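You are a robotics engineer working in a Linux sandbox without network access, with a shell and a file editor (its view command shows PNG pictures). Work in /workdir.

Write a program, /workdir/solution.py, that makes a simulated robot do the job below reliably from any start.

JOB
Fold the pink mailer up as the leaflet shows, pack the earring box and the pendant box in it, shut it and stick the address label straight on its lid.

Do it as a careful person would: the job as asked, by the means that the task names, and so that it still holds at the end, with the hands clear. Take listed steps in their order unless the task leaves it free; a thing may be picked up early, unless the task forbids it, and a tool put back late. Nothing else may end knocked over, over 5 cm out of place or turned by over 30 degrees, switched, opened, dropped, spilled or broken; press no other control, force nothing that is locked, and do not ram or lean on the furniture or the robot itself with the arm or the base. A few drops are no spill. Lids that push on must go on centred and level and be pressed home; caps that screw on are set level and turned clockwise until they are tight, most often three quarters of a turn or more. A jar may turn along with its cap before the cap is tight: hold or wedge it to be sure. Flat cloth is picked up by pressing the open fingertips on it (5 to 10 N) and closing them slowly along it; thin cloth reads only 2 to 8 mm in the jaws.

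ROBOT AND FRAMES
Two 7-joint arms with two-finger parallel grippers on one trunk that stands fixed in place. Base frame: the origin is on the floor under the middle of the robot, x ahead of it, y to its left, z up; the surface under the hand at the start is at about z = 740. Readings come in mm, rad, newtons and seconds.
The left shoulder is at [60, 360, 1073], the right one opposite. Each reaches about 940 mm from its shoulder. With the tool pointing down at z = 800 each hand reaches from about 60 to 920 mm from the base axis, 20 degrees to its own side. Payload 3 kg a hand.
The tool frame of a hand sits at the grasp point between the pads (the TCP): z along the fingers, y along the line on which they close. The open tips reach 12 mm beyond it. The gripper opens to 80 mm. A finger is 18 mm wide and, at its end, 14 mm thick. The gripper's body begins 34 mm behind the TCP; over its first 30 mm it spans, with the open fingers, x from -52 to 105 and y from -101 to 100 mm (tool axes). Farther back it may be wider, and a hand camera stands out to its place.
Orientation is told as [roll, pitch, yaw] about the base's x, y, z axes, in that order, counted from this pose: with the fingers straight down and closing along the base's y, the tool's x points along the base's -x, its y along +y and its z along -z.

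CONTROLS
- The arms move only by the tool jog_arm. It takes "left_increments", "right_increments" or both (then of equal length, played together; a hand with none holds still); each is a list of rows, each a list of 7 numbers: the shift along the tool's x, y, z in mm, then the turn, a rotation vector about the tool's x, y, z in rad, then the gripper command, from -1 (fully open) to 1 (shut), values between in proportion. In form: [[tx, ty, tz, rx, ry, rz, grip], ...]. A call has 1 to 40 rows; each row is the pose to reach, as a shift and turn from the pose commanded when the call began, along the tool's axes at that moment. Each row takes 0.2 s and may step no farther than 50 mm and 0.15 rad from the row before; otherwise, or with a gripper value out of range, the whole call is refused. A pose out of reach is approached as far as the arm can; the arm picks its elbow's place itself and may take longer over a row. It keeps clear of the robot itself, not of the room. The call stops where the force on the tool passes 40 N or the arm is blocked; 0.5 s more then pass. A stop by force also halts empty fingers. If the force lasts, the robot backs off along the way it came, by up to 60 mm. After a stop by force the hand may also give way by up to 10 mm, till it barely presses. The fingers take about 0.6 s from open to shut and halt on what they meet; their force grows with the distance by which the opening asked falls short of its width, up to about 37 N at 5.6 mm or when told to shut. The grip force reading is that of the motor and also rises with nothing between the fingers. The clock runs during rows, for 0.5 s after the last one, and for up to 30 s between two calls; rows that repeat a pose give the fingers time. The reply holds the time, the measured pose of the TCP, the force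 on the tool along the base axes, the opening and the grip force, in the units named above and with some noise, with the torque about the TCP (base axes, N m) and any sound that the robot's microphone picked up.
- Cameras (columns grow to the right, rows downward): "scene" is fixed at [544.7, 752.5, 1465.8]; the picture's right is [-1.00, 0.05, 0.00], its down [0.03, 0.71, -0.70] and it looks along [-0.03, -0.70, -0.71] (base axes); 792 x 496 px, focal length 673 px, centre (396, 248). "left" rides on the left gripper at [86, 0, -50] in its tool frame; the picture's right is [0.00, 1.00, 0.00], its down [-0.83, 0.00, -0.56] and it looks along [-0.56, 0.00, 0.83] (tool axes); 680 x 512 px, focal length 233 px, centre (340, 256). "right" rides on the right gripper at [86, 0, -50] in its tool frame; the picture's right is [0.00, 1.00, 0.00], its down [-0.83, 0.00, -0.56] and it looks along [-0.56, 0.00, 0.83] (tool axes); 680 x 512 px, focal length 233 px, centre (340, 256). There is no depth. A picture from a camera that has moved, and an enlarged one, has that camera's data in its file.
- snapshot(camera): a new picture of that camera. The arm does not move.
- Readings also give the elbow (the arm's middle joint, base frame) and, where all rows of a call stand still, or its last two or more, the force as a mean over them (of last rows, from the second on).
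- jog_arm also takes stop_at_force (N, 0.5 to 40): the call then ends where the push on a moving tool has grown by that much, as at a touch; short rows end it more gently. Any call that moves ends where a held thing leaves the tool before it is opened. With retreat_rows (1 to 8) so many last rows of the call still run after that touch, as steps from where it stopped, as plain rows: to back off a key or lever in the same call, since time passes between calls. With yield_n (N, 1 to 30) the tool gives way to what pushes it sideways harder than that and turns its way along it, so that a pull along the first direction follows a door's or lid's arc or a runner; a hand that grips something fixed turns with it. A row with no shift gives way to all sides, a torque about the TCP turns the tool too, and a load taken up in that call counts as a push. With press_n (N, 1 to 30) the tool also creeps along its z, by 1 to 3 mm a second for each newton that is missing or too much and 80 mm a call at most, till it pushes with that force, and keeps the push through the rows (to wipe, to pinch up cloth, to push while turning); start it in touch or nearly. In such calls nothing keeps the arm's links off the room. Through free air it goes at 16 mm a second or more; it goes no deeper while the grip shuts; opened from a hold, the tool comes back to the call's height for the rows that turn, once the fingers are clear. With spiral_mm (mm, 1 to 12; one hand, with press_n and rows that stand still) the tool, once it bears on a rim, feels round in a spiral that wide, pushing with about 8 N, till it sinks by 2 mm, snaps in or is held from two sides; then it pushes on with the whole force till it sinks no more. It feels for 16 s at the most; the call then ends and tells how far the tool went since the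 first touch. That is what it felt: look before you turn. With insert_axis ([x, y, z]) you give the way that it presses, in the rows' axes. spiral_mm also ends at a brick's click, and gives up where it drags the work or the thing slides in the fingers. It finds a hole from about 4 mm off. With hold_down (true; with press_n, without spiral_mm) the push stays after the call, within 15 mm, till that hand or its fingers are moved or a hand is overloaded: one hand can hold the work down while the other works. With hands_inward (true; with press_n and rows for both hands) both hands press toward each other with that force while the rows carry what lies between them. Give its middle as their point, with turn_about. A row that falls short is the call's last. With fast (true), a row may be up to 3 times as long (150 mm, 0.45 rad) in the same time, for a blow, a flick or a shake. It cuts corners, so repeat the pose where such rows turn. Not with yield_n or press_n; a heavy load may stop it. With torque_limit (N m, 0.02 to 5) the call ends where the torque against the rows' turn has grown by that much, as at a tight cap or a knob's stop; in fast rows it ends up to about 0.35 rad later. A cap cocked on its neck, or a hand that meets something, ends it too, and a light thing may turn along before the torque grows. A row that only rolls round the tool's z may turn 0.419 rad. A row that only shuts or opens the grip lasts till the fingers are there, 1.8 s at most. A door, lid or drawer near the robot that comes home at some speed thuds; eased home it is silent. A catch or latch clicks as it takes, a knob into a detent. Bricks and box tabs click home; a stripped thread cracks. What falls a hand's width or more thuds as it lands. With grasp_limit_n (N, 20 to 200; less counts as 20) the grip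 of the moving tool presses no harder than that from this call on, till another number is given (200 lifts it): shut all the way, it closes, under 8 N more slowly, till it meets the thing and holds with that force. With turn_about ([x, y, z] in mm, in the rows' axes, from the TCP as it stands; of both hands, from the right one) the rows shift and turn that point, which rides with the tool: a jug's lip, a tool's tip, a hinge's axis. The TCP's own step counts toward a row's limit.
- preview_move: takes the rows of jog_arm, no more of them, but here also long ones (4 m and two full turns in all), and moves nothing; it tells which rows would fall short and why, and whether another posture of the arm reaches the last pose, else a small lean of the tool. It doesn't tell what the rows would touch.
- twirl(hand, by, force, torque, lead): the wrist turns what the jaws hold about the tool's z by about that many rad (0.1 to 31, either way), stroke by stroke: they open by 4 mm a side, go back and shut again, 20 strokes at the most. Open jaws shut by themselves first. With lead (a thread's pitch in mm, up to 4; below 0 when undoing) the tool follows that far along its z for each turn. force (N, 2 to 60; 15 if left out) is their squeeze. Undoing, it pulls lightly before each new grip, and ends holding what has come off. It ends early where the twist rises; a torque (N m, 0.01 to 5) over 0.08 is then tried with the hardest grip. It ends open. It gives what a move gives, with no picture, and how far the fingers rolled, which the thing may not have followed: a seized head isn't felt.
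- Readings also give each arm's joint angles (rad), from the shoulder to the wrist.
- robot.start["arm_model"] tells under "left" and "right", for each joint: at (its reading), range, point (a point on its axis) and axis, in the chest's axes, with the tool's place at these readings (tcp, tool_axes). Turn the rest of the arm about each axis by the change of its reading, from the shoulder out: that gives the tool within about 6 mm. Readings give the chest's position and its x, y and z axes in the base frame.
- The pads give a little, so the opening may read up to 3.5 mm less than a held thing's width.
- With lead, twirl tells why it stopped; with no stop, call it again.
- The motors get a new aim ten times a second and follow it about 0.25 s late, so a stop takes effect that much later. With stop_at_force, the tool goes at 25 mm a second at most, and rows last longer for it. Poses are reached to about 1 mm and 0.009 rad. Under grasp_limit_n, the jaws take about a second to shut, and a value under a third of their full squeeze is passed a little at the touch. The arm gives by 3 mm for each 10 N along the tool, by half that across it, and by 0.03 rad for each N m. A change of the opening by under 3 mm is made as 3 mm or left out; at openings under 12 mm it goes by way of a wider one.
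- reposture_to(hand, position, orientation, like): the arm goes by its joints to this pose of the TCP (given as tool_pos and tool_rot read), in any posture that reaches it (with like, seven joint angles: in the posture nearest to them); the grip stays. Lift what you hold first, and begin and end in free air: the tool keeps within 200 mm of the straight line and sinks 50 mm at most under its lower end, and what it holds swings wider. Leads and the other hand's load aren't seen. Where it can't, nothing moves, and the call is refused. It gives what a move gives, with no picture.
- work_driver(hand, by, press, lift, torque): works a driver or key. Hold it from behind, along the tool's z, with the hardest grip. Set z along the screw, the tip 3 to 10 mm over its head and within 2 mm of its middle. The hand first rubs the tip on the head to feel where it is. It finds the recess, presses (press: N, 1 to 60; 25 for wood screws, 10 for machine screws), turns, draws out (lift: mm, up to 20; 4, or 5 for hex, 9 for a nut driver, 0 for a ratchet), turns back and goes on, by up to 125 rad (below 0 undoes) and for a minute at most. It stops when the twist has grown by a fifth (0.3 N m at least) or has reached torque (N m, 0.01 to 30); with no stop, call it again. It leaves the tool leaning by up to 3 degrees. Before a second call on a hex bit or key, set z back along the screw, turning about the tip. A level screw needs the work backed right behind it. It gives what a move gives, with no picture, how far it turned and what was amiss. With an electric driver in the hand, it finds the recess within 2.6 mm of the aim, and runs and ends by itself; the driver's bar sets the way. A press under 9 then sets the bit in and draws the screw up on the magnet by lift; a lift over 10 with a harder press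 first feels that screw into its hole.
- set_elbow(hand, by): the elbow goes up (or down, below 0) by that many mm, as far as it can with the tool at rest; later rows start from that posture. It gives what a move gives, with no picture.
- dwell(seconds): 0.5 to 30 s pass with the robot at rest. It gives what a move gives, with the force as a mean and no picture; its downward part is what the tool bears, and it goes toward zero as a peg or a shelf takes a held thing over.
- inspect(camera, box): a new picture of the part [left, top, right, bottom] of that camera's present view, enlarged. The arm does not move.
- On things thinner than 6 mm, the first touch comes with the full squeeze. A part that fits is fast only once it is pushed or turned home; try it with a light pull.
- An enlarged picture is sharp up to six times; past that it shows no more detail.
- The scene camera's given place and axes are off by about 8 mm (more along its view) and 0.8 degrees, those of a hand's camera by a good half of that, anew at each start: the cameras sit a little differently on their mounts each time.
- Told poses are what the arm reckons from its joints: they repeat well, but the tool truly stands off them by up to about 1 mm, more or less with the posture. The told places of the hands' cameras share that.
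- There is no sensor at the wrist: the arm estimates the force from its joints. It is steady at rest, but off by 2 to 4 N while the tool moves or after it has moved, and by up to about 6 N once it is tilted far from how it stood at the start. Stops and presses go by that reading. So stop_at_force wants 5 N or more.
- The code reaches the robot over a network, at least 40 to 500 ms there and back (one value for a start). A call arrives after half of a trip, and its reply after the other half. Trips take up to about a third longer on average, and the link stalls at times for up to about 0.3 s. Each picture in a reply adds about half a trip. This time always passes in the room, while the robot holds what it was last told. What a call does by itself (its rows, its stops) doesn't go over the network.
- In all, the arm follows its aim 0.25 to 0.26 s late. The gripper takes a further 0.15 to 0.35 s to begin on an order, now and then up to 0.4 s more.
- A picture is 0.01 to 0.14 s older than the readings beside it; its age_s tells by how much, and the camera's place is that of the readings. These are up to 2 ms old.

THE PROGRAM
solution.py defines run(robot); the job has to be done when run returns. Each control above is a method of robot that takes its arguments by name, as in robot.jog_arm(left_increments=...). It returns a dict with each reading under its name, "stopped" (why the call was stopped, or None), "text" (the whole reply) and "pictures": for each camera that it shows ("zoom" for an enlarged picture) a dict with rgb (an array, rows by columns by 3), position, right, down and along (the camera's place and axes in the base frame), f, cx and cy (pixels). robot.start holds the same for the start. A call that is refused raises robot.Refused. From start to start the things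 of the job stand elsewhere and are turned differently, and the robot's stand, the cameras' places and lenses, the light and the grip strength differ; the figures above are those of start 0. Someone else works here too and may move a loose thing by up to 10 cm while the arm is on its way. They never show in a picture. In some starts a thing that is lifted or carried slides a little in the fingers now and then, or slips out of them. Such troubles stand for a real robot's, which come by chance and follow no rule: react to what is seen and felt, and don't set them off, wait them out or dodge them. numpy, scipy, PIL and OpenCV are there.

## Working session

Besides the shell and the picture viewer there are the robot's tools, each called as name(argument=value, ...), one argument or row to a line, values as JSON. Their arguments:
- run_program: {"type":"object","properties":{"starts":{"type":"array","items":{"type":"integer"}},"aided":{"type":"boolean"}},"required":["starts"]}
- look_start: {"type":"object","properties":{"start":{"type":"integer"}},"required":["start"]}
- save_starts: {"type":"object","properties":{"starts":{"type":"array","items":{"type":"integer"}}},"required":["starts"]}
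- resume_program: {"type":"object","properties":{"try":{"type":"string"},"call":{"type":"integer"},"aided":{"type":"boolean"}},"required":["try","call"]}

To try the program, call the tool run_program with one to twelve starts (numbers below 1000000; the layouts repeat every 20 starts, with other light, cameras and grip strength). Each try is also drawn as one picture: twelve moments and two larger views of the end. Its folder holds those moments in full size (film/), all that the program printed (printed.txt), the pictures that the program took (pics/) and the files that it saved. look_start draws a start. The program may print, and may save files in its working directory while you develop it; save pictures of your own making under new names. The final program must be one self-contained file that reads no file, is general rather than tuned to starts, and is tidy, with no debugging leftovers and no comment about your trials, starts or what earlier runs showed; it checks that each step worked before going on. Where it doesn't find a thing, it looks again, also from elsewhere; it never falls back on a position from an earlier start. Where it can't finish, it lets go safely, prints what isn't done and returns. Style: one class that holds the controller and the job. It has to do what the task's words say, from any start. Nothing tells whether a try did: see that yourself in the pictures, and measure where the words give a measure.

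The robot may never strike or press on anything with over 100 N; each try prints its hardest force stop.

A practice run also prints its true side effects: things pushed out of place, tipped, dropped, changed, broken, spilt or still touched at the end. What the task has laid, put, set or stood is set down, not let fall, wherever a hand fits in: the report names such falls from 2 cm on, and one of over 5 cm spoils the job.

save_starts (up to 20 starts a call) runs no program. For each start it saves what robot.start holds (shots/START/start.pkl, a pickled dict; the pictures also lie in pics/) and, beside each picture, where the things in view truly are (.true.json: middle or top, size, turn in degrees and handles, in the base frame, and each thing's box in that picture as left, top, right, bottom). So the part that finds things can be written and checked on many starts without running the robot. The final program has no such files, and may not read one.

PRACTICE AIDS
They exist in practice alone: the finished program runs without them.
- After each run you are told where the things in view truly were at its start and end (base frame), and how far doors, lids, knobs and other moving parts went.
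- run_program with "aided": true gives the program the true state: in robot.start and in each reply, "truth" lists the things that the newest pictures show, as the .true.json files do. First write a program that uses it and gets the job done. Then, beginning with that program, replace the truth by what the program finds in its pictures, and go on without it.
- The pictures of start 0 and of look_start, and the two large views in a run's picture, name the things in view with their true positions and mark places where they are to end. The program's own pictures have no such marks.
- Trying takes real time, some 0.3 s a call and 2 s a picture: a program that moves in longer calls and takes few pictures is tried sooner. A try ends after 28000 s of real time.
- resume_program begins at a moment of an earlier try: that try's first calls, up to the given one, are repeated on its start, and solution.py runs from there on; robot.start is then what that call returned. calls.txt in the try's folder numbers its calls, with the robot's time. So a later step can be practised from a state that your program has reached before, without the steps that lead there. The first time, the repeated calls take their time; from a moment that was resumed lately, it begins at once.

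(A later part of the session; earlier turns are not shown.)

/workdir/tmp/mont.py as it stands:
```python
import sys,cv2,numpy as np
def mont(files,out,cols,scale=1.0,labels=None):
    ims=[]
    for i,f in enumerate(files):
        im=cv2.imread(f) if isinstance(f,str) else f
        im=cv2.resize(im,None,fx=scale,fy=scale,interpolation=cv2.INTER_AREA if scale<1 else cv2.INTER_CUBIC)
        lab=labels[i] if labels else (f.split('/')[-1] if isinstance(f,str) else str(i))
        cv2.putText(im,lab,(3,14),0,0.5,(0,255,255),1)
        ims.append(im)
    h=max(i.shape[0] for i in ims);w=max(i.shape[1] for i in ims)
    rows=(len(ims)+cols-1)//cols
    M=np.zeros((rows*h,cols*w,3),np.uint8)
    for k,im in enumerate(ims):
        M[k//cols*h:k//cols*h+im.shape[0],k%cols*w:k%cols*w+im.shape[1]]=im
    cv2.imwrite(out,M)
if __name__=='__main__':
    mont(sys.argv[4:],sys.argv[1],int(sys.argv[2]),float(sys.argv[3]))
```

View /workdir/tmp/m.png

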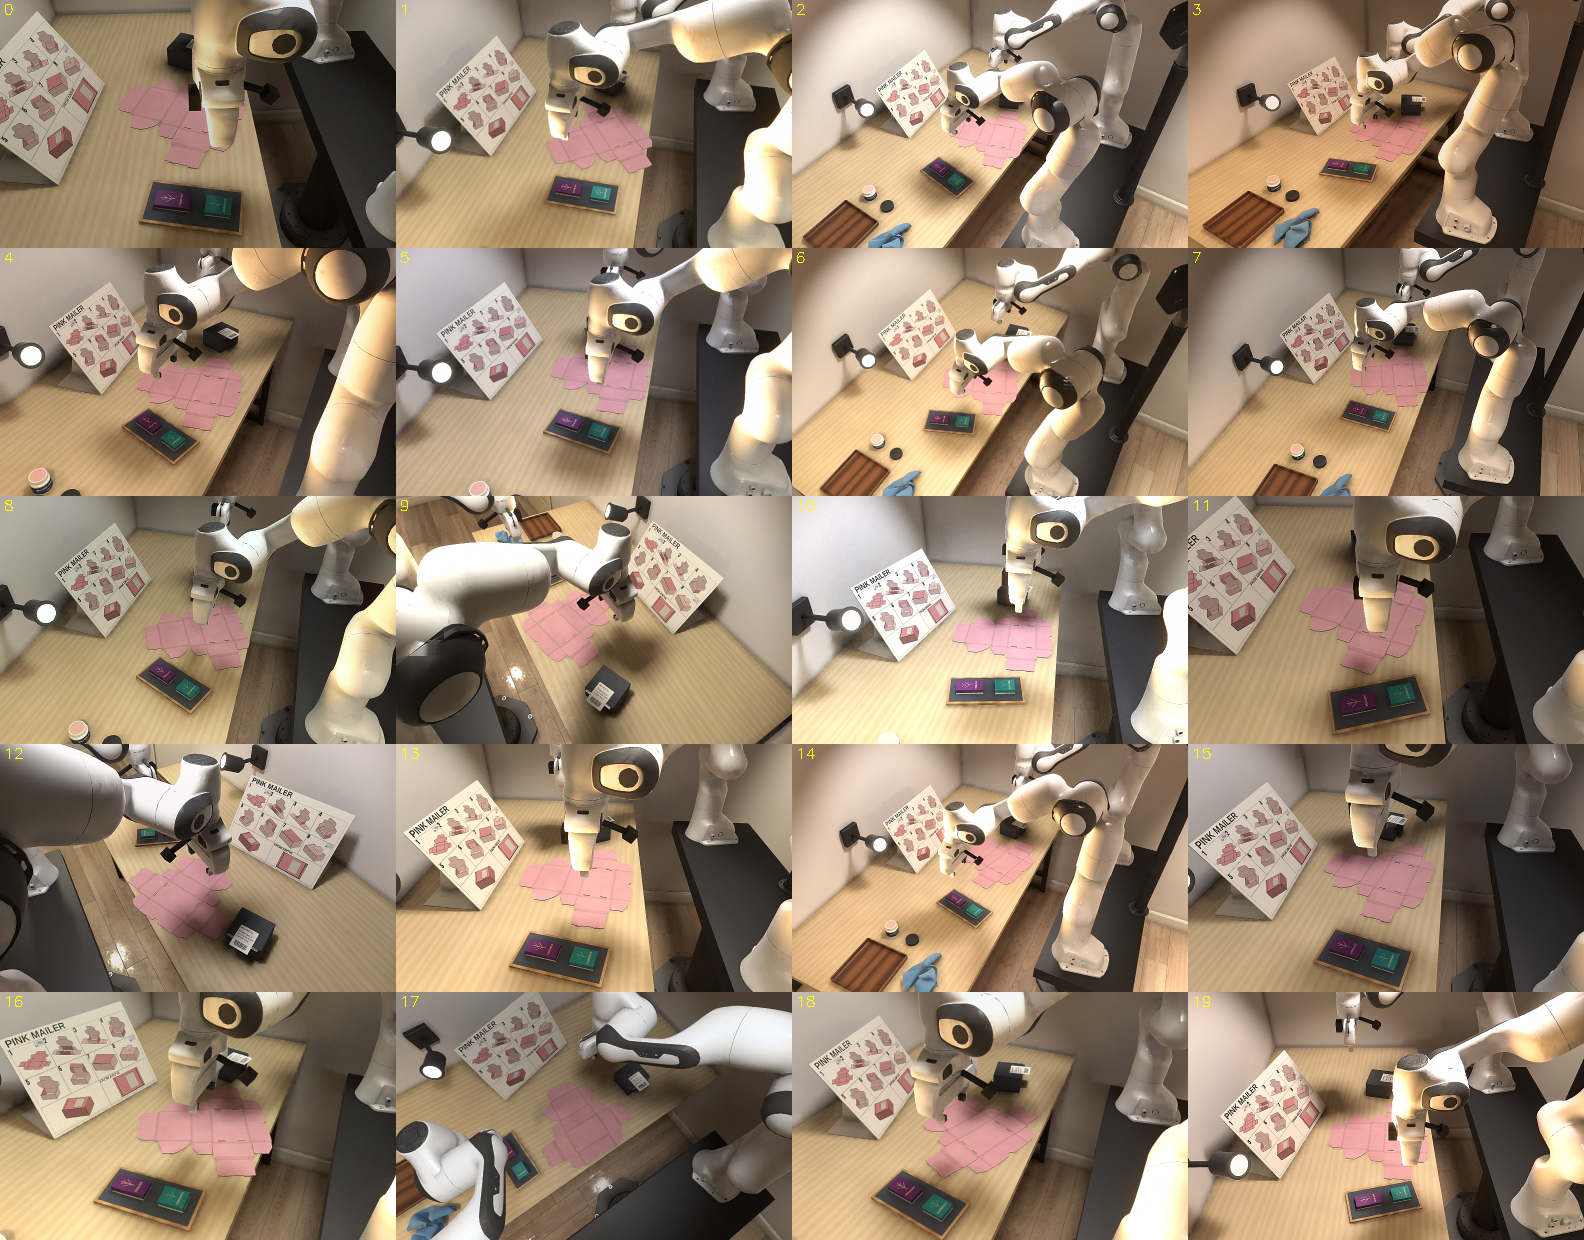

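```bash
cd /workdir; cat > base.py <<'E'
import numpy as np, cv2, pickle
from scipy.spatial.transform import Rotation as Rot
R0=np.diag([-1.,1,-1])
def rpy2R(r): return Rot.from_euler('xyz',r).as_matrix()@R0
def R2rpy(R): return Rot.from_matrix(R@R0.T).as_euler('xyz')
def rz(a): return Rot.from_euler('z',a,degrees=True).as_matrix()
def ry(a): return Rot.from_euler('y',a,degrees=True).as_matrix()
def rx(a): return Rot.from_euler('x',a,degrees=True).as_matrix()
class B:
    def __init__(s,robot):
        s.r=robot; s.last=robot.start
        s.cmd={h:(np.array(s.last[h+'_tool_pos'],float),rpy2R(s.last[h+'_tool_rot'])) for h in('left','right')}
        s.grip={'left':-1,'right':-1}
        s.n=0
    def go(s,h,p,R=None,grip=None,step=40,rs=0.12,**kw):
        p=np.array(p,float)
        if grip is not None: s.grip[h]=grip
        if R is None: R=s.cmd[h][1]
        while True:
            p0,Rr=s.cmd[h]
            d=Rr.T@(p-p0); w=Rot.from_matrix(Rr.T@R).as_rotvec()
            n=int(max(1,np.ceil(np.linalg.norm(d)/step),np.ceil(np.linalg.norm(w)/rs)))
            m=min(n,40)
            rows=[[*(d*k/n),*(w*k/n),s.grip[h]] for k in range(1,m+1)]
            o=s.r.jog_arm(**{h+'_increments':[[float(x) for x in r] for r in rows]},**kw); s.last=o
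            s.cmd[h]=(p0+Rr@d*m/n,Rr@Rot.from_rotvec(w*m/n).as_matrix())
            if o['stopped']:
                s.cmd[h]=(np.array(o[h+'_tool_pos'],float),rpy2R(o[h+'_tool_rot']))
                print('stopped',o['stopped']); break
            if m==n: break
        print(h,'want',p.round(1),'got',o[h+'_tool_pos'],o[h+'_tool_rot'],o[h+'_force'],o['time_s'])
        return o
E
cat > /tmp/x.py <<'E'
def run(robot):
    b=B(robot)
    o=b.go('right',[600,0,1000],ry(-10)@R0)
    print(o['text']); print(o.keys(), o['pictures'].keys())
    robot.snapshot(camera='right')
    o=b.go('right',[560,0,1000],ry(-25)@R0)
    o=robot.snapshot(camera='right')
    print(o['text'])
    for bx in ([170,100,510,356],[170,100,340,228],[340,100,510,228],[170,228,340,356],[340,228,510,356]):
        o=robot.inspect(camera='right',box=bx)
    print(o['text'],{k:(v if k!='rgb' else v.shape) for k,v in o['pictures']['zoom'].items()})
    o=b.go('right',[620,-10,1000],ry(34)@R0)
    o=robot.snapshot(camera='right')
    o=robot.inspect(camera='right',box=[170,100,510,356])
    o=b.go('right',[600,-300,950],ry(34)@R0)
    o=robot.snapshot(camera='right')
    o=robot.inspect(camera='right',box=[255,192,425,320])
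    o=robot.snapshot(camera='scene')
E
cat base.py /tmp/x.py > solution.py
```

```text
(no output)
```

run_program(
  starts=[17],
  aided=true,
)

```text
start 17: the program ran to its end; ended at 9 s after 16 calls; force stops 0; side effects: none; picture: runs/002_start17/film.png
truly, at the start (base frame, mm): pink mailer middle [478.0, -8.0, 741.0], turned -93.0 degrees; earring box middle [499.0, 317.0, 760.0], turned -87.0 degrees; pink mailer inside top [482.0, -8.0, 743.0], turned -93.0 degrees; pendant box middle [609.0, 323.0, 760.0], turned -87.0 degrees; address label middle [530.0, -325.0, 815.0], turned -87.0 degrees; order board middle [559.0, 320.0, 745.0], turned -87.0 degrees; label feeder middle [573.0, -323.0, 777.0], turned -87.0 degrees; pink mailer right lid wing middle [642.0, -110.0, 741.0], turned to 0.0 degrees (shut 90.0, open 0.0); pink mailer right back ear middle [557.0, -115.0, 741.0], turned to 0.0 degrees (shut 90.0, open 0.0); pink mailer left inner wall middle [486.0, 173.0, 741.0], turned to 0.0 degrees (shut 90.0, open 0.0); pink mailer right inner wall middle [470.0, -189.0, 741.0], turned to 0.0 degrees (shut 90.0, open 0.0); pink mailer right wall top middle [472.0, -156.0, 741.0], turned to 0.0 degrees (shut 90.0, open 0.0); pink mailer right outer wall middle [473.0, -122.0, 741.0], turned to -0.0 degrees (shut 90.0, open 0.0); pink mailer lid middle [645.0, -15.0, 741.0], turned to -0.0 degrees (shut 90.0, open 0.0); pink mailer left wall top middle [485.0, 140.0, 741.0], turned to 0.0 degrees (shut 90.0, open 0.0); pink mailer back wall middle [563.0, -12.0, 741.0], turned to -0.0 degrees (shut 90.0, open 0.0)
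truly, at the end (base frame, mm): pink mailer middle [478.0, -8.0, 741.0], turned -93.0 degrees; earring box middle [499.0, 317.0, 760.0], turned -87.0 degrees; pink mailer inside top [482.0, -8.0, 743.0], turned -93.0 degrees; pendant box middle [609.0, 323.0, 760.0], turned -87.0 degrees; address label middle [530.0, -325.0, 815.0], turned -87.0 degrees; label feeder middle [573.0, -323.0, 777.0], turned -87.0 degrees; pink mailer right inner wall middle [470.0, -189.0, 741.0], turned to 0.0 degrees (shut 90.0, open 0.0); pink mailer right back ear middle [557.0, -115.0, 741.0], turned to 0.0 degrees (shut 90.0, open 0.0); pink mailer right wall top middle [472.0, -156.0, 741.0], turned to 0.0 degrees (shut 90.0, open 0.0); pink mailer right lid wing middle [642.0, -110.0, 741.0], turned to 0.0 degrees (shut 90.0, open 0.0); order board middle [559.0, 320.0, 745.0], turned -87.0 degrees; pink mailer right outer wall middle [473.0, -122.0, 741.0], turned to -0.0 degrees (shut 90.0, open 0.0); pink mailer left inner wall middle [486.0, 173.0, 741.0], turned to 0.0 degrees (shut 90.0, open 0.0); pink mailer right front ear middle [391.0, -108.0, 741.0], turned to -0.0 degrees (shut 90.0, open 0.0); pink mailer lid middle [645.0, -15.0, 741.0], turned to -0.0 degrees (shut 90.0, open 0.0); pink mailer back wall middle [563.0, -12.0, 741.0], turned to -0.0 degrees (shut 90.0, open 0.0)
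truly, parts that move: pink mailer right lid wing turns from 90 (shut) to 0 (open) degrees: 0 at the start, 0 to 0 on the way, 0 at the end; pink mailer right back ear turns from 90 (shut) to 0 (open) degrees: 0 at the start, 0 to 0 on the way, 0 at the end; pink mailer left inner wall turns from 90 (shut) to 0 (open) degrees: 0 at the start, 0 to 0 on the way, 0 at the end; pink mailer right inner wall turns from 90 (shut) to 0 (open) degrees: 0 at the start, 0 to 0 on the way, 0 at the end; pink mailer right wall top turns from 90 (shut) to 0 (open) degrees: 0 at the start, 0 to 0 on the way, 0 at the end; pink mailer right outer wall turns from 90 (shut) to 0 (open) degrees: -0 at the start, -0 to -0 on the way, -0 at the end; pink mailer lid turns from 90 (shut) to 0 (open) degrees: -0 at the start, -0 to -0 on the way, -0 at the end; pink mailer left wall top turns from 90 (shut) to 0 (open) degrees: 0 at the start, 0 to 0 on the way, 0 at the end
right want [ 600.    0. 1000.] got [600.2, -0.3, 1000.5] [-0.001, -0.173, -0.002] [-0.5, -0.5, 0.4] 1.8
time_s: 1.8
left_tool_pos: [550.1, 352.8, 1030.0]
left_tool_rot: [-0.002, 0.0, 0.0]
left_force: [-3.2, 0.8, 1.8]
left_moment: [-0.13, -0.32, 0.01]
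left_finger_gap: 80.0
left_finger_force: 0.0
left_joint angles: [0.01, -0.122, 0.005, 2.323, 0.002, 0.939, 0.014]
left_elbow: [103.0, 358.9, 1397.0]
right_tool_pos: [600.2, -0.3, 1000.5]
right_tool_rot: [-0.001, -0.173, -0.002]
right_force: [-0.5, -0.5, 0.4]
right_moment: [-0.08, -0.05, 0.01]
right_finger_gap: 80.0
right_finger_force: 0.1
right_joint angles: [0.45, 0.307, 0.168, 1.888, -0.208, 0.819, 0.742]
right_elbow: [210.0, -272.0, 1348.8]
right joints allow a turn about the tool's z of: [1.396, -4.712]
chest position: [-0.1, -0.4, 1073.0]
chest axes: [[1.0, 0.0001, 0.0001], [-0.0001, 1.0, 0.0003], [-0.0001, -0.0003, 1.0]]
dict_keys(['stopped', 'text', 'time_s', 'left_tool_pos', 'left_tool_rot', 'left_force', 'left_moment', 'left_finger_gap', 'left_finger_force', 'left_joint angles', 'left_elbow', 'right_tool_pos', 'right_tool_rot', 'right_force', 'right_moment', 'right_finger_gap', 'right_finger_force', 'right_joint angles', 'right_elbow', "right joints allow a turn about the tool's z of", 'chest position', 'chest axes', 'truth', 'pictures']) dict_keys([])
right want [ 560.    0. 1000.] got [560.2, -0.5, 1000.3] [0.003, -0.436, -0.005] [0.1, -0.3, 0.1] 3.2
taken
4.00 times; it has an f, cx and cy of its own {'position': array([ 4.6100e+02, -6.0000e-01,  1.0101e+03]), 'right': array([0.0016, 1.    , 0.0045]), 'down': array([ 0.5139, -0.0047,  0.8579]), 'along': array([ 0.8579,  0.0009, -0.5138]), 'f': 932.9, 'cx': 0.0, 'cy': 112.0, 'age_s': 0.101, 'rgb': (512, 680, 3)}
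right want [ 620.  -10. 1000.] got [620.1, -10.5, 999.4] [0.002, 0.592, 0.0] [1.7, 0.3, -0.9] 6.4
right want [ 600. -300.  950.] got [599.4, -300.9, 950.2] [0.005, 0.594, 0.0] [0.1, 0.9, -0.6] 8.8
```

```bash
cd /workdir; ls -R runs/002_start17; cat runs/002_start17/calls.txt
```

```text
runs/002_start17:
calls.txt
film
film.png
pics
printed.txt
solution.py

runs/002_start17/film:
00_0s.png
01_0s.png
02_6s.png
03_6s.png
04_6s.png
05_6s.png
06_9s.png
07_9s.png
08_9s.png
09_9s.png
10_9s.png
11_9s.png

runs/002_start17/pics:
000_left.json
000_left.png
000_right.json
000_right.png
000_scene.json
000_scene.png
002_right.json
002_right.png
004_right.json
004_right.png
005_zoom.json
005_zoom.png
006_zoom.json
006_zoom.png
007_zoom.json
007_zoom.png
008_zoom.json
008_zoom.png
009_zoom.json
009_zoom.png
012_right.json
012_right.png
013_zoom.json
013_zoom.png
015_right.json
015_right.png
016_zoom.json
016_zoom.png
017_scene.json
017_scene.png
1 1.8 s jog_arm
2 1.9 s snapshot
3 3.2 s jog_arm
4 3.3 s snapshot
5 3.4 s inspect
6 3.5 s inspect
7 3.6 s inspect
8 3.7 s inspect
9 3.8 s inspect
10 6.4 s jog_arm
11 6.4 s snapshot
12 6.5 s inspect
13 8.8 s jog_arm
14 8.8 s snapshot
15 8.9 s inspect
16 9.1 s snapshot
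```

View /workdir/runs/002_start17/pics/004_right.png

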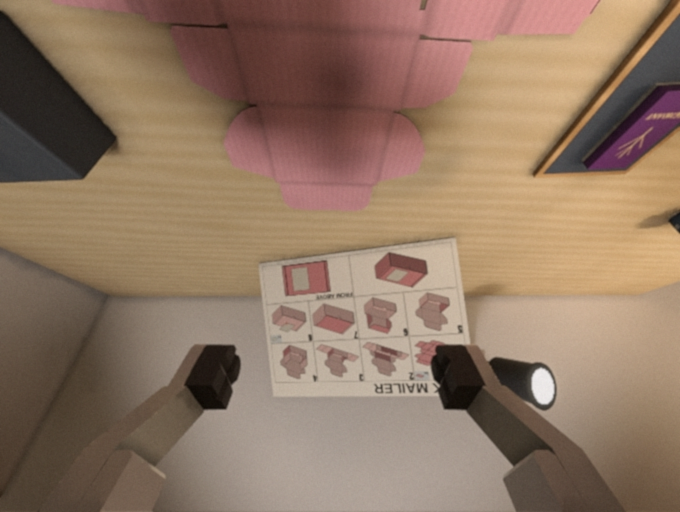

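View /workdir/runs/002_start17/pics/012_right.png

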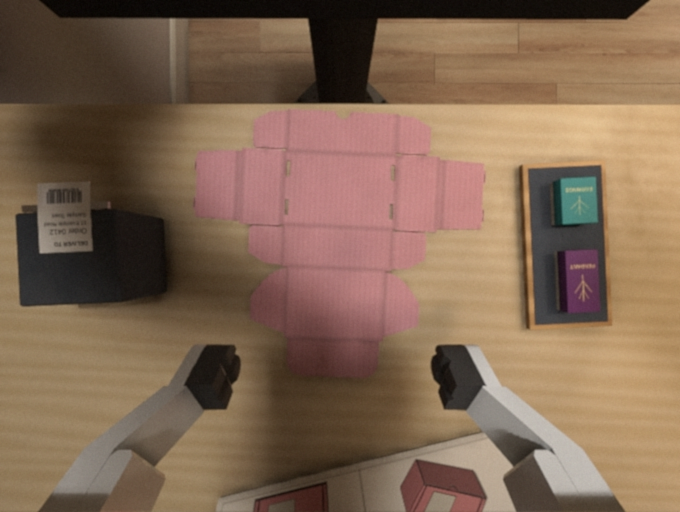

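View /workdir/runs/002_start17/film.png

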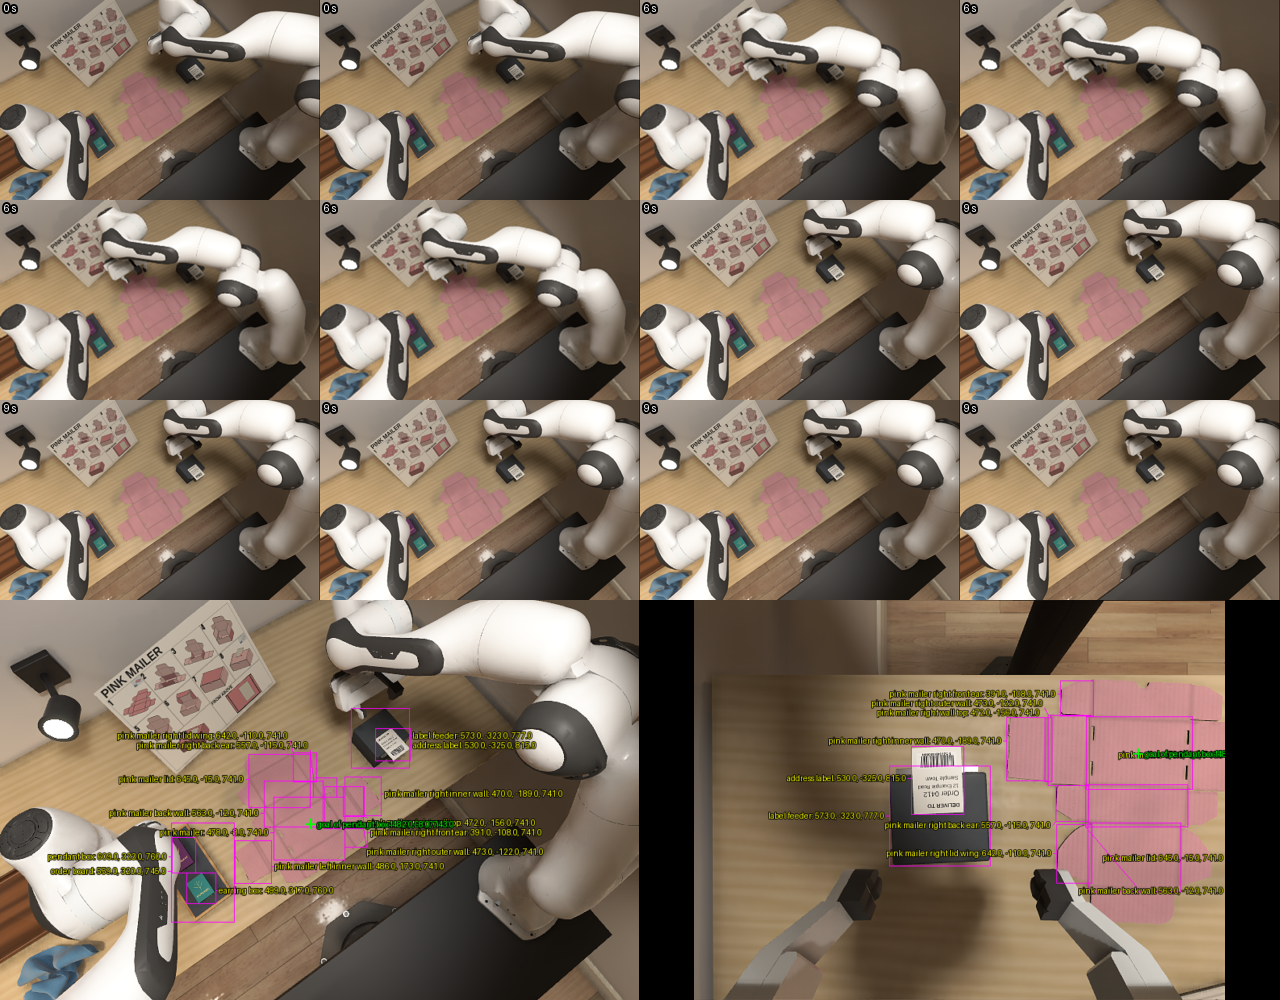

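```bash
cd /workdir; cat > /tmp/x.py <<'E'
def run(robot):
    b=B(robot)
    o=b.go('right',[600,0,1000],ry(-10)@R0)
    o=b.go('right',[680,0,1030],ry(-42)@R0)
    o=robot.snapshot(camera='right')
    ims=[]
    for y in (130,230):
        row=[]
        for x in (200,333):
            row.append(robot.inspect(camera='right',box=[x,y,x+133,y+100])['pictures']['zoom']['rgb'])
        ims.append(np.hstack(row))
    cv2.imwrite('leaf.png',np.vstack(ims)[::-1,::-1,::-1])
    o=b.go('right',[660,-10,980],ry(34)@R0)
    P=[]
    for y in (76,196,316):
        for x in (170,340):
            P.append(robot.inspect(camera='right',box=[x,y-8,x+170,y+120])['pictures']['zoom'])
    pickle.dump(P,open('P.pkl','wb'))
    o=b.go('right',[480,-250,900],ry(-10)@R0)
    o=b.go('right',[470,-325,880],ry(-30)@R0)
    o=robot.snapshot(camera='right')
    o=b.go('right',[500,-200,900],rz(-90)@R0)
    o=b.go('right',[530,-230,860],rz(-90)@ry(-30)@R0)
    o=robot.snapshot(camera='right')
    o=b.go('right',[500,-200,950],rz(0)@R0)
    o=b.go('right',[500,-100,900],rz(0)@R0)
    o=b.go('left',[500,250,900],rz(-90)@ry(-30)@R0)
    o=robot.snapshot(camera='left')
    b.go('right',[500,-100,900],rz(0)@R0,grip=1)
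    robot.dwell(seconds=1)
    o=robot.snapshot(camera='left')
    o=robot.snapshot(camera='right')
E
cat base.py /tmp/x.py > solution.py
```

```text
(no output)
```

run_program(
  starts=[17],
)

```text
start 17: the program ran to its end; ended at 31 s after 28 calls; force stops 0; side effects: none; picture: runs/003_start17/film.png
truly, at the start (base frame, mm): pink mailer middle [478.0, -8.0, 741.0], turned -93.0 degrees; earring box middle [499.0, 317.0, 760.0], turned -87.0 degrees; pink mailer inside top [482.0, -8.0, 743.0], turned -93.0 degrees; pendant box middle [609.0, 323.0, 760.0], turned -87.0 degrees; address label middle [530.0, -325.0, 815.0], turned -87.0 degrees; order board middle [559.0, 320.0, 745.0], turned -87.0 degrees; label feeder middle [573.0, -323.0, 777.0], turned -87.0 degrees; pink mailer right lid wing middle [642.0, -110.0, 741.0], turned to 0.0 degrees (shut 90.0, open 0.0); pink mailer right back ear middle [557.0, -115.0, 741.0], turned to 0.0 degrees (shut 90.0, open 0.0); pink mailer left inner wall middle [486.0, 173.0, 741.0], turned to 0.0 degrees (shut 90.0, open 0.0); pink mailer right inner wall middle [470.0, -189.0, 741.0], turned to 0.0 degrees (shut 90.0, open 0.0); pink mailer right wall top middle [472.0, -156.0, 741.0], turned to 0.0 degrees (shut 90.0, open 0.0); pink mailer right outer wall middle [473.0, -122.0, 741.0], turned to -0.0 degrees (shut 90.0, open 0.0); pink mailer lid middle [645.0, -15.0, 741.0], turned to -0.0 degrees (shut 90.0, open 0.0); pink mailer left wall top middle [485.0, 140.0, 741.0], turned to 0.0 degrees (shut 90.0, open 0.0); pink mailer back wall middle [563.0, -12.0, 741.0], turned to -0.0 degrees (shut 90.0, open 0.0)
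truly, at the end (base frame, mm): pink mailer middle [478.0, -8.0, 741.0], turned -93.0 degrees; earring box middle [499.0, 317.0, 760.0], turned -87.0 degrees; pink mailer inside top [482.0, -8.0, 743.0], turned -93.0 degrees; pendant box middle [609.0, 323.0, 760.0], turned -87.0 degrees; address label middle [530.0, -325.0, 815.0], turned -87.0 degrees; pink mailer right outer wall middle [473.0, -122.0, 741.0], turned to -0.0 degrees (shut 90.0, open 0.0); pink mailer right back ear middle [557.0, -115.0, 741.0], turned to 0.0 degrees (shut 90.0, open 0.0); pink mailer right wall top middle [472.0, -156.0, 741.0], turned to 0.0 degrees (shut 90.0, open 0.0); pink mailer left inner wall middle [486.0, 173.0, 741.0], turned to 0.0 degrees (shut 90.0, open 0.0); pink mailer right inner wall middle [470.0, -189.0, 741.0], turned to 0.0 degrees (shut 90.0, open 0.0); order board middle [559.0, 320.0, 745.0], turned -87.0 degrees; pink mailer back wall middle [563.0, -12.0, 741.0], turned to -0.0 degrees (shut 90.0, open 0.0); pink mailer right front ear middle [391.0, -108.0, 741.0], turned to -0.0 degrees (shut 90.0, open 0.0); pink mailer left wall top middle [485.0, 140.0, 741.0], turned to 0.0 degrees (shut 90.0, open 0.0); pink mailer right lid wing middle [642.0, -110.0, 741.0], turned to 0.0 degrees (shut 90.0, open 0.0); pink mailer front wall middle [394.0, -4.0, 741.0], turned to 0.0 degrees (shut 90.0, open 0.0)
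truly, parts that move: pink mailer right lid wing turns from 90 (shut) to 0 (open) degrees: 0 at the start, 0 to 0 on the way, 0 at the end; pink mailer right back ear turns from 90 (shut) to 0 (open) degrees: 0 at the start, 0 to 0 on the way, 0 at the end; pink mailer left inner wall turns from 90 (shut) to 0 (open) degrees: 0 at the start, 0 to 0 on the way, 0 at the end; pink mailer right inner wall turns from 90 (shut) to 0 (open) degrees: 0 at the start, 0 to 0 on the way, 0 at the end; pink mailer right wall top turns from 90 (shut) to 0 (open) degrees: 0 at the start, 0 to 0 on the way, 0 at the end; pink mailer right outer wall turns from 90 (shut) to 0 (open) degrees: -0 at the start, -0 to -0 on the way, -0 at the end; pink mailer lid turns from 90 (shut) to 0 (open) degrees: -0 at the start, -0 to -0 on the way, -0 at the end; pink mailer left wall top turns from 90 (shut) to 0 (open) degrees: 0 at the start, 0 to 0 on the way, 0 at the end
right want [ 600.    0. 1000.] got [600.3, -0.4, 999.9] [0.0, -0.173, -0.004] [-0.6, -0.5, 0.3] 1.8
right want [ 680.    0. 1030.] got [679.9, 0.0, 1030.0] [-0.005, -0.735, 0.005] [-1.4, 0.3, 0.5] 3.4
right want [660. -10. 980.] got [660.9, -10.1, 982.7] [0.002, 0.526, -0.002] [1.1, -0.1, -1.2] 7.0
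right want [ 480. -250.  900.] got [486.5, -250.7, 889.9] [0.005, -0.244, -0.001] [-0.4, -0.5, -0.4] 10.7
right want [ 470. -325.  880.] got [478.0, -325.1, 870.2] [-0.002, -0.59, 0.002] [-0.9, -0.2, 1.1] 13.9
right want [ 500. -200.  900.] got [506.5, -199.9, 892.2] [0.065, -0.002, -1.574] [-0.1, 0.0, 0.0] 17.4
right want [ 530. -230.  860.] got [538.8, -230.7, 854.0] [0.084, -0.518, -1.616] [-0.5, 1.4, -1.1] 19.0
right want [ 500. -200.  950.] got [503.0, -198.9, 942.4] [0.0, -0.07, 0.002] [-0.3, 0.2, -0.1] 22.6
right want [ 500. -100.  900.] got [506.8, -99.4, 891.3] [-0.002, -0.07, 0.0] [0.6, 0.2, 0.0] 23.9
left want [500. 250. 900.] got [500.0, 249.3, 899.7] [0.003, -0.525, -1.576] [-3.9, -0.6, -0.9] 27.4
right want [ 500. -100.  900.] got [506.7, -100.1, 891.6] [0.0, -0.07, 0.0] [0.7, 0.0, -0.1] 28.8
```

```bash
cd /workdir; ls runs/003_start17 runs/003_start17/pics
```

```text
runs/003_start17:
P.pkl
calls.txt
film
film.png
leaf.png
pics
printed.txt
solution.py

runs/003_start17/pics:
000_left.json
000_left.png
000_right.json
000_right.png
000_scene.json
000_scene.png
003_right.json
003_right.png
004_zoom.json
004_zoom.png
005_zoom.json
005_zoom.png
006_zoom.json
006_zoom.png
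007_zoom.json
007_zoom.png
010_zoom.json
010_zoom.png
011_zoom.json
011_zoom.png
012_zoom.json
012_zoom.png
013_zoom.json
013_zoom.png
014_zoom.json
014_zoom.png
015_zoom.json
015_zoom.png
019_right.json
019_right.png
023_right.json
023_right.png
028_left.json
028_left.png
031_left.json
031_left.png
032_right.json
032_right.png
```

View /workdir/runs/003_start17/leaf.png

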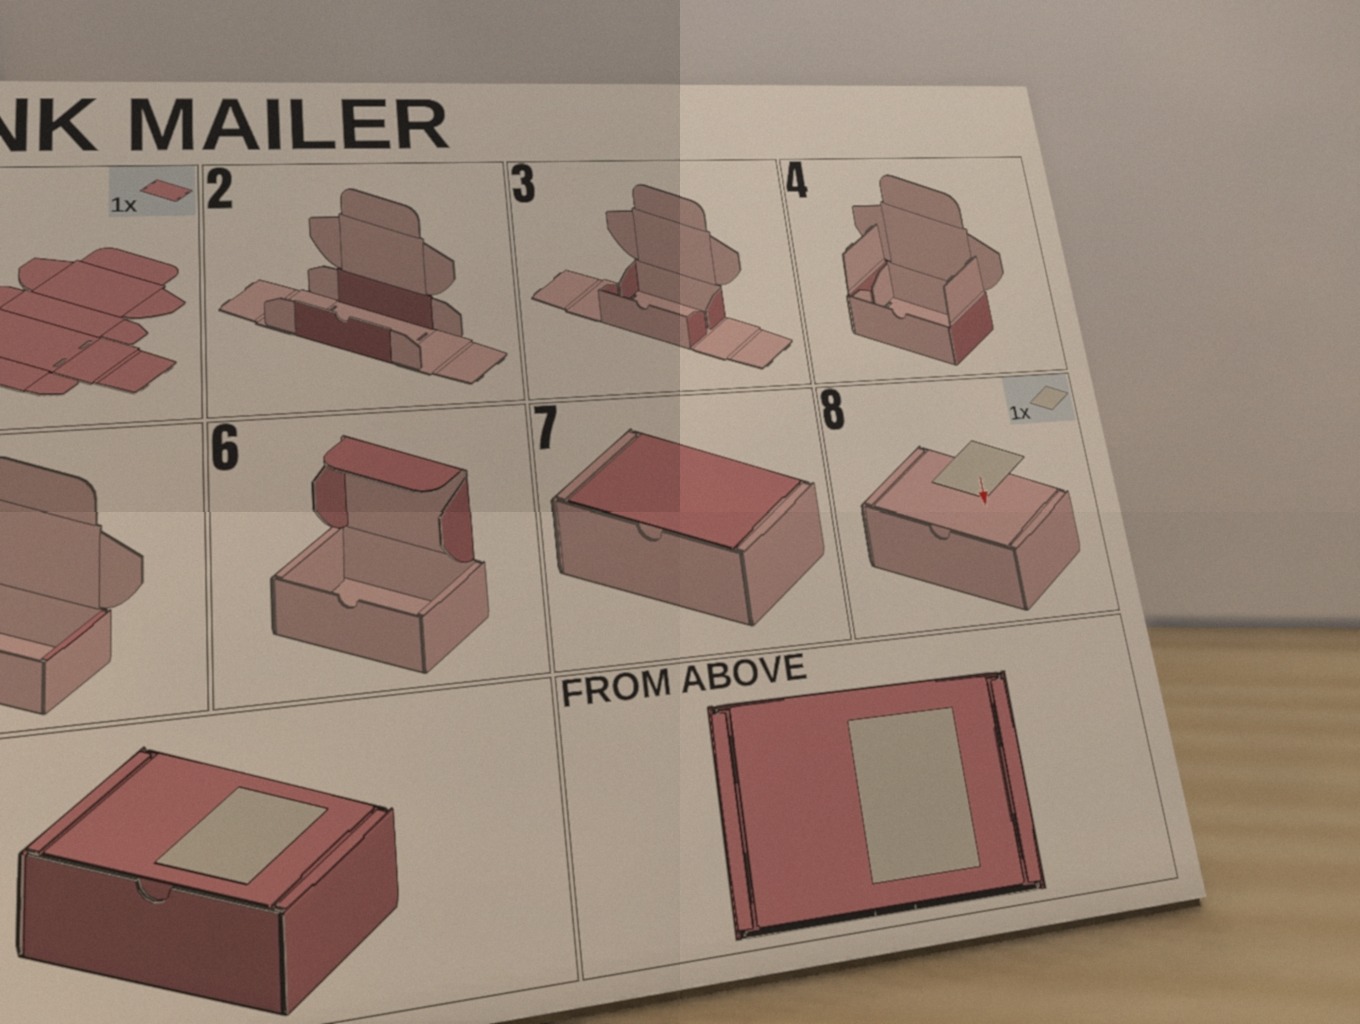

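```bash
cd /workdir; cat > tmp/ortho.py <<'E'
import pickle,numpy as np,cv2,json
def proj(P,X):
    d=X-np.array(P['position']); z=d@np.array(P['along'])
    return P['cx']+P['f']*(d@np.array(P['right']))/z, P['cy']+P['f']*(d@np.array(P['down']))/z
def load(f):
    P=json.load(open(f.replace('.png','.json'))); P['rgb']=cv2.imread(f)[:,:,::-1]; return P
if __name__=='__main__':
    Ps=pickle.load(open('runs/003_start17/P.pkl','rb'))
    a=np.radians(-92.7); c=np.array([478,-8.,743]); ex=np.array([np.cos(a),np.sin(a),0]); ey=np.array([-np.sin(a),np.cos(a),0])
    s=3
    u,v=np.meshgrid(np.arange(-230*s,230*s)/s,np.arange(290*s,-130*s,-1)/s)
    X=c+u[...,None]*ex+v[...,None]*ey
    out=np.zeros(u.shape+(3,),np.uint8)
    for P in Ps:
        x,y=proj(P,X); m=(x>0)&(x<679)&(y>0)&(y<511)
        im=cv2.remap(P['rgb'],(x-.5).astype('f'),(y-.5).astype('f'),cv2.INTER_LINEAR); out[m]=im[m]
    out=np.ascontiguousarray(out[:,:,::-1])
    for k in range(-220,231,20):
        cv2.line(out,((k+230)*s,0),((k+230)*s,12),(0,0,0)); cv2.putText(out,str(k),((k+230)*s-12,25),0,.4,(0,0,0))
    for k in range(-120,290,20):
        cv2.line(out,(0,(290-k)*s),(12,(290-k)*s),(0,0,0)); cv2.putText(out,str(k),(14,(290-k)*s+4),0,.4,(0,0,0))
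    cv2.imwrite('tmp/o.png',out)
E
python3 tmp/ortho.py; python3 tmp/mont.py tmp/m.png 2 1 runs/003_start17/pics/0{19_right,23_right,28_left,31_left}.png
```

```text
(no output)
```

View /workdir/tmp/o.png

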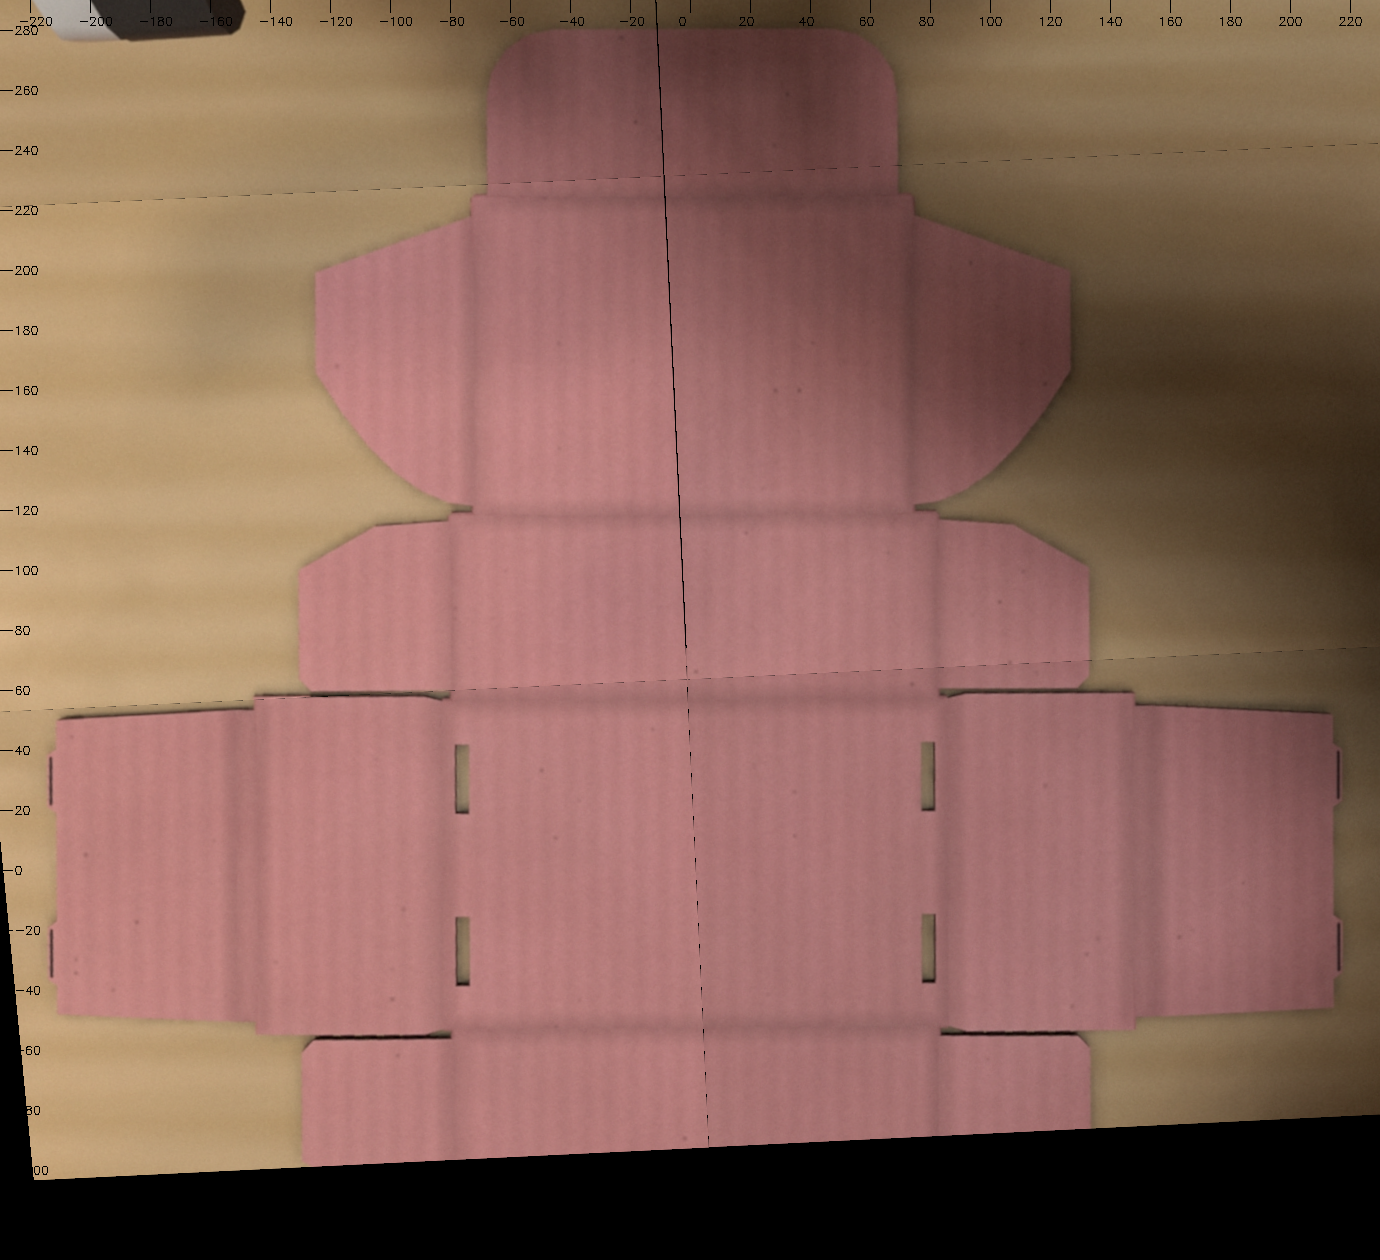

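View /workdir/tmp/m.png

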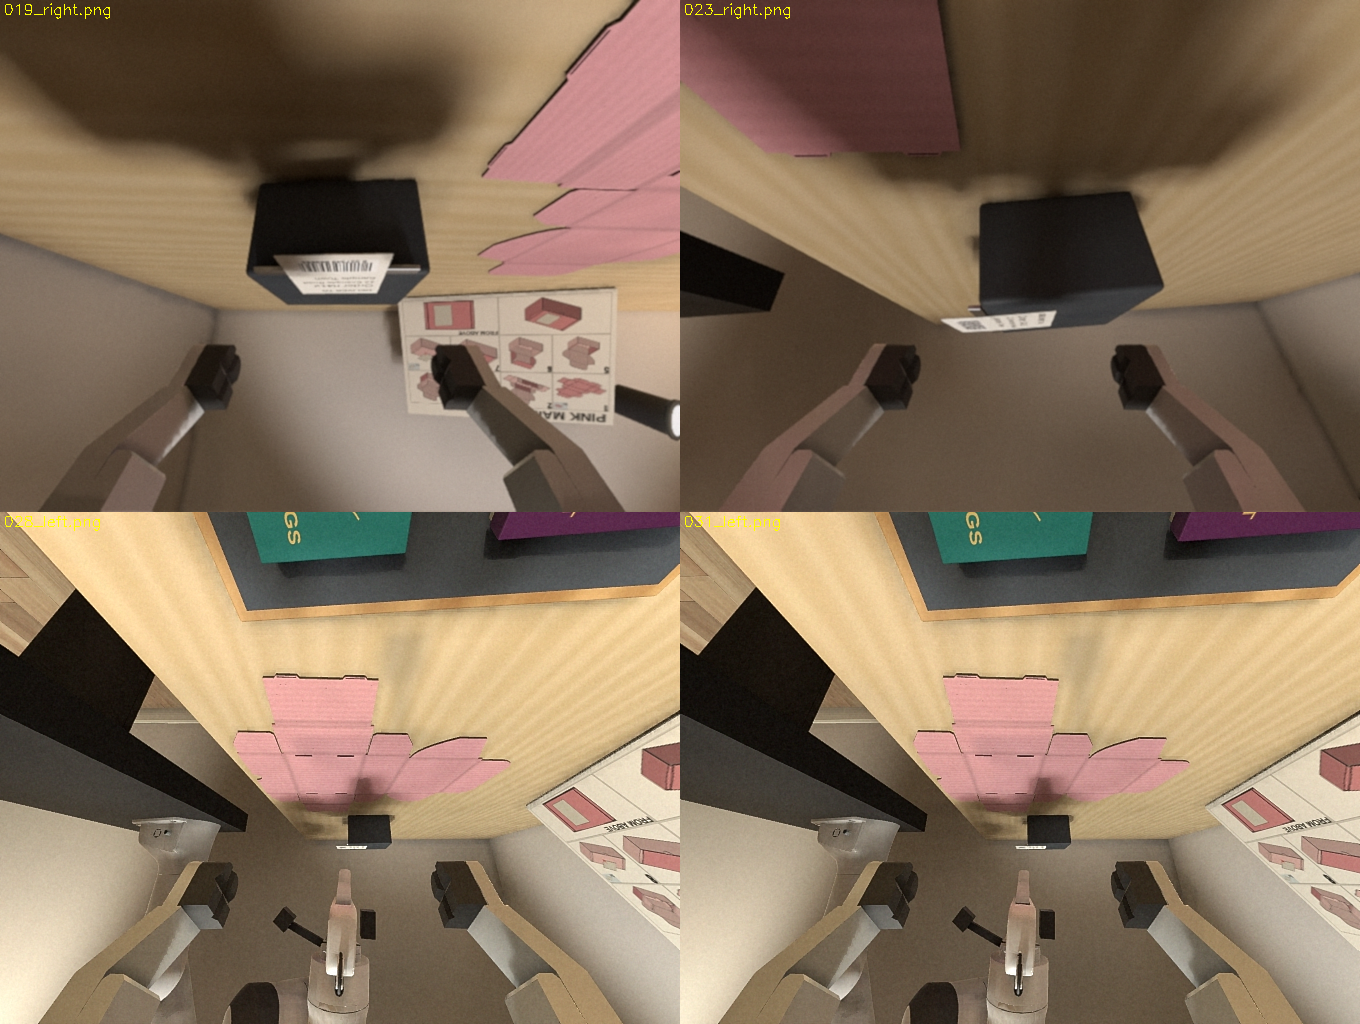

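```bash
cd /workdir; cat > base.py <<'E'
import numpy as np, cv2, pickle
from scipy.spatial.transform import Rotation as Rot
np.set_printoptions(suppress=True,precision=1,linewidth=200)
R0=np.diag([-1.,1,-1])
def rpy2R(r): return Rot.from_euler('xyz',r).as_matrix()@R0
def R2rpy(R): return Rot.from_matrix(R@R0.T).as_euler('xyz')
def rz(a): return Rot.from_euler('z',a,degrees=True).as_matrix()
def ry(a): return Rot.from_euler('y',a,degrees=True).as_matrix()
def rx(a): return Rot.from_euler('x',a,degrees=True).as_matrix()
def V(*a): return np.array(a,float)
def ori(z,x):
    z=V(*z);z/=np.linalg.norm(z);x=V(*x);x-=z*(x@z);x/=np.linalg.norm(x)
    return np.c_[x,np.cross(z,x),z]
L,Rr='left','right'
class B:
    def __init__(s,robot):
        s.r=robot; s.last=robot.start
        s.cmd={h:s.meas(h) for h in(L,Rr)}
        s.grip={h:(1 if s.last[h+'_finger_gap']<10 else 1-s.last[h+'_finger_gap']/40) for h in(L,Rr)}
        for h in s.grip: s.grip[h]=max(-1,s.grip[h])
        s.O=V(0,0,0); s.M=np.eye(3); s.ang={}; s.th={}
    def meas(s,h): return np.array(s.last[h+'_tool_pos'],float),rpy2R(s.last[h+'_tool_rot'])
    def frame(s,x,y,yaw): s.O=V(x,y,740); s.M=rz(yaw)
    def tip(s,h):
        p,R=s.meas(h); return s.M.T@(p+12*R[:,2]-s.O)
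    def ctip(s,h):
        p,R=s.cmd[h]; return s.M.T@(p+12*R[:,2]-s.O)
    def cR(s,h): return s.M.T@s.cmd[h][1]
    def state(s):
        t=s.last.get('truth') or []
        if isinstance(t,dict): t=t['things']
        out=[]
        for x in t:
            s.th[x['name']]=x
            if 'now' in x:
                n=''.join(w[0] for w in x['name'].split()[2:]); s.ang[n]=x['now']
                if abs(x['now'])>0.5: out.append(f"{n}={x['now']:.0f}")
            elif x['name']=='pink mailer': out.append(f"M={x['centre']},{x['yaw']},{x['tilt']}")
        return ' '.join(sorted(out))
    def log(s,h,tag=''):
        o=s.last
        print(f"{o['time_s']:.1f} {tag} {h[0]} cmd{s.ctip(h)} tip{s.tip(h)} F{s.M.T@np.array(o[h+'_force'])} gap{o[h+'_finger_gap']} {o['stopped'] or ''} {s.state()}",*[l for l in o['text'].split('\n') if 'sound' in l or 'heard' in l or 'short' in l])
    def path(s,h,pts,step=30,rs=0.1,grip=None,tag='',**kw):
        """pts: list of (tip, R) in the mailer frame"""
        if grip is not None: s.grip[h]=grip
        p0,Q0=s.cmd[h]; W=[]
        for p,R in pts:
            R=Q0 if R is None else s.M@R
            p=s.O+s.M@V(*p)-12*R[:,2]
            w=Rot.from_matrix(Q0.T@R).as_rotvec()
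            n=int(max(1,np.ceil(np.linalg.norm(p-p0)/step-1e-6),np.ceil(np.linalg.norm(w)/rs)))
            W+=[(p0+(p-p0)*k/n,Q0@Rot.from_rotvec(w*k/n).as_matrix()) for k in range(1,n+1)]
            p0,Q0=p,R
        for i in range(0,len(W),40):
            p0,Q0=s.cmd[h]
            rows=[[*map(float,Q0.T@(p-p0)),*map(float,Rot.from_matrix(Q0.T@R).as_rotvec()),float(s.grip[h])] for p,R in W[i:i+40]]
            o=s.last=s.r.jog_arm(**{h+'_increments':rows},**kw)
            s.cmd[h]=W[i:i+40][-1]
            if o['stopped'] or 'press_n' in kw or 'short' in o['text']:
                s.cmd[h]=s.meas(h)
                if o['stopped']: break
        s.log(h,tag); return o
    def go(s,h,p,R=None,**kw): return s.path(h,[(p,R)],**kw)
    def snap(s,c):
        s.last2=s.r.snapshot(camera=c); 
        if 'truth' in s.last2: s.last=dict(s.last,truth=s.last2['truth'])
        return s.last2['pictures'][c]
    def dwell(s,t,h=Rr): s.last=s.r.dwell(seconds=t); s.log(h,'dwell')
DN=(0,0,-1)
E
cat > /tmp/x.py <<'E'
def run(robot):
    b=B(robot); b.frame(478,-8,-92.7)
    b.go(Rr,(130,0,130),ori(DN,(0,-1,0)),grip=1)
    b.go(L,(-60,0,120),ori((.5,0,-.86),(-1,0,0)),grip=-1)
    b.snap(L); robot.inspect(camera=L,box=[255,270,425,398])
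    b.go(Rr,(130,0,130),ori(DN,(1,0,0)),grip=0.5); b.dwell(.5)
    b.snap(L); robot.inspect(camera=L,box=[255,270,425,398])
    b.go(Rr,(235,0,20),grip=1)
    o=b.go(Rr,(235,0,-5),step=2,stop_at_force=5); print(o['text'])
    b.dwell(.5)
    b.go(Rr,(235,0,b.tip(Rr)[2]+1))
    b.go(L,(-30,0,60),ori(DN,(0,-1,0)),grip=1)
    b.go(L,(-30,0,6))
    o=b.go(L,(-30,0,6),press_n=15,hold_down=True); print(o['text'])
    b.dwell(1,L)
    b.snap(Rr)
    z=b.ctip(Rr)[2]
    b.go(Rr,(210,0,z),step=1,stop_at_force=5)
    b.dwell(.5)
    u=b.tip(Rr)[0]
    for dz in (2,4,8,12,16,20):
        b.go(Rr,(u-dz*dz/2/100,0,z+dz),step=2)
    b.snap(Rr); b.snap(L)
E
cat base.py /tmp/x.py > solution.py
```

```text
(no output)
```

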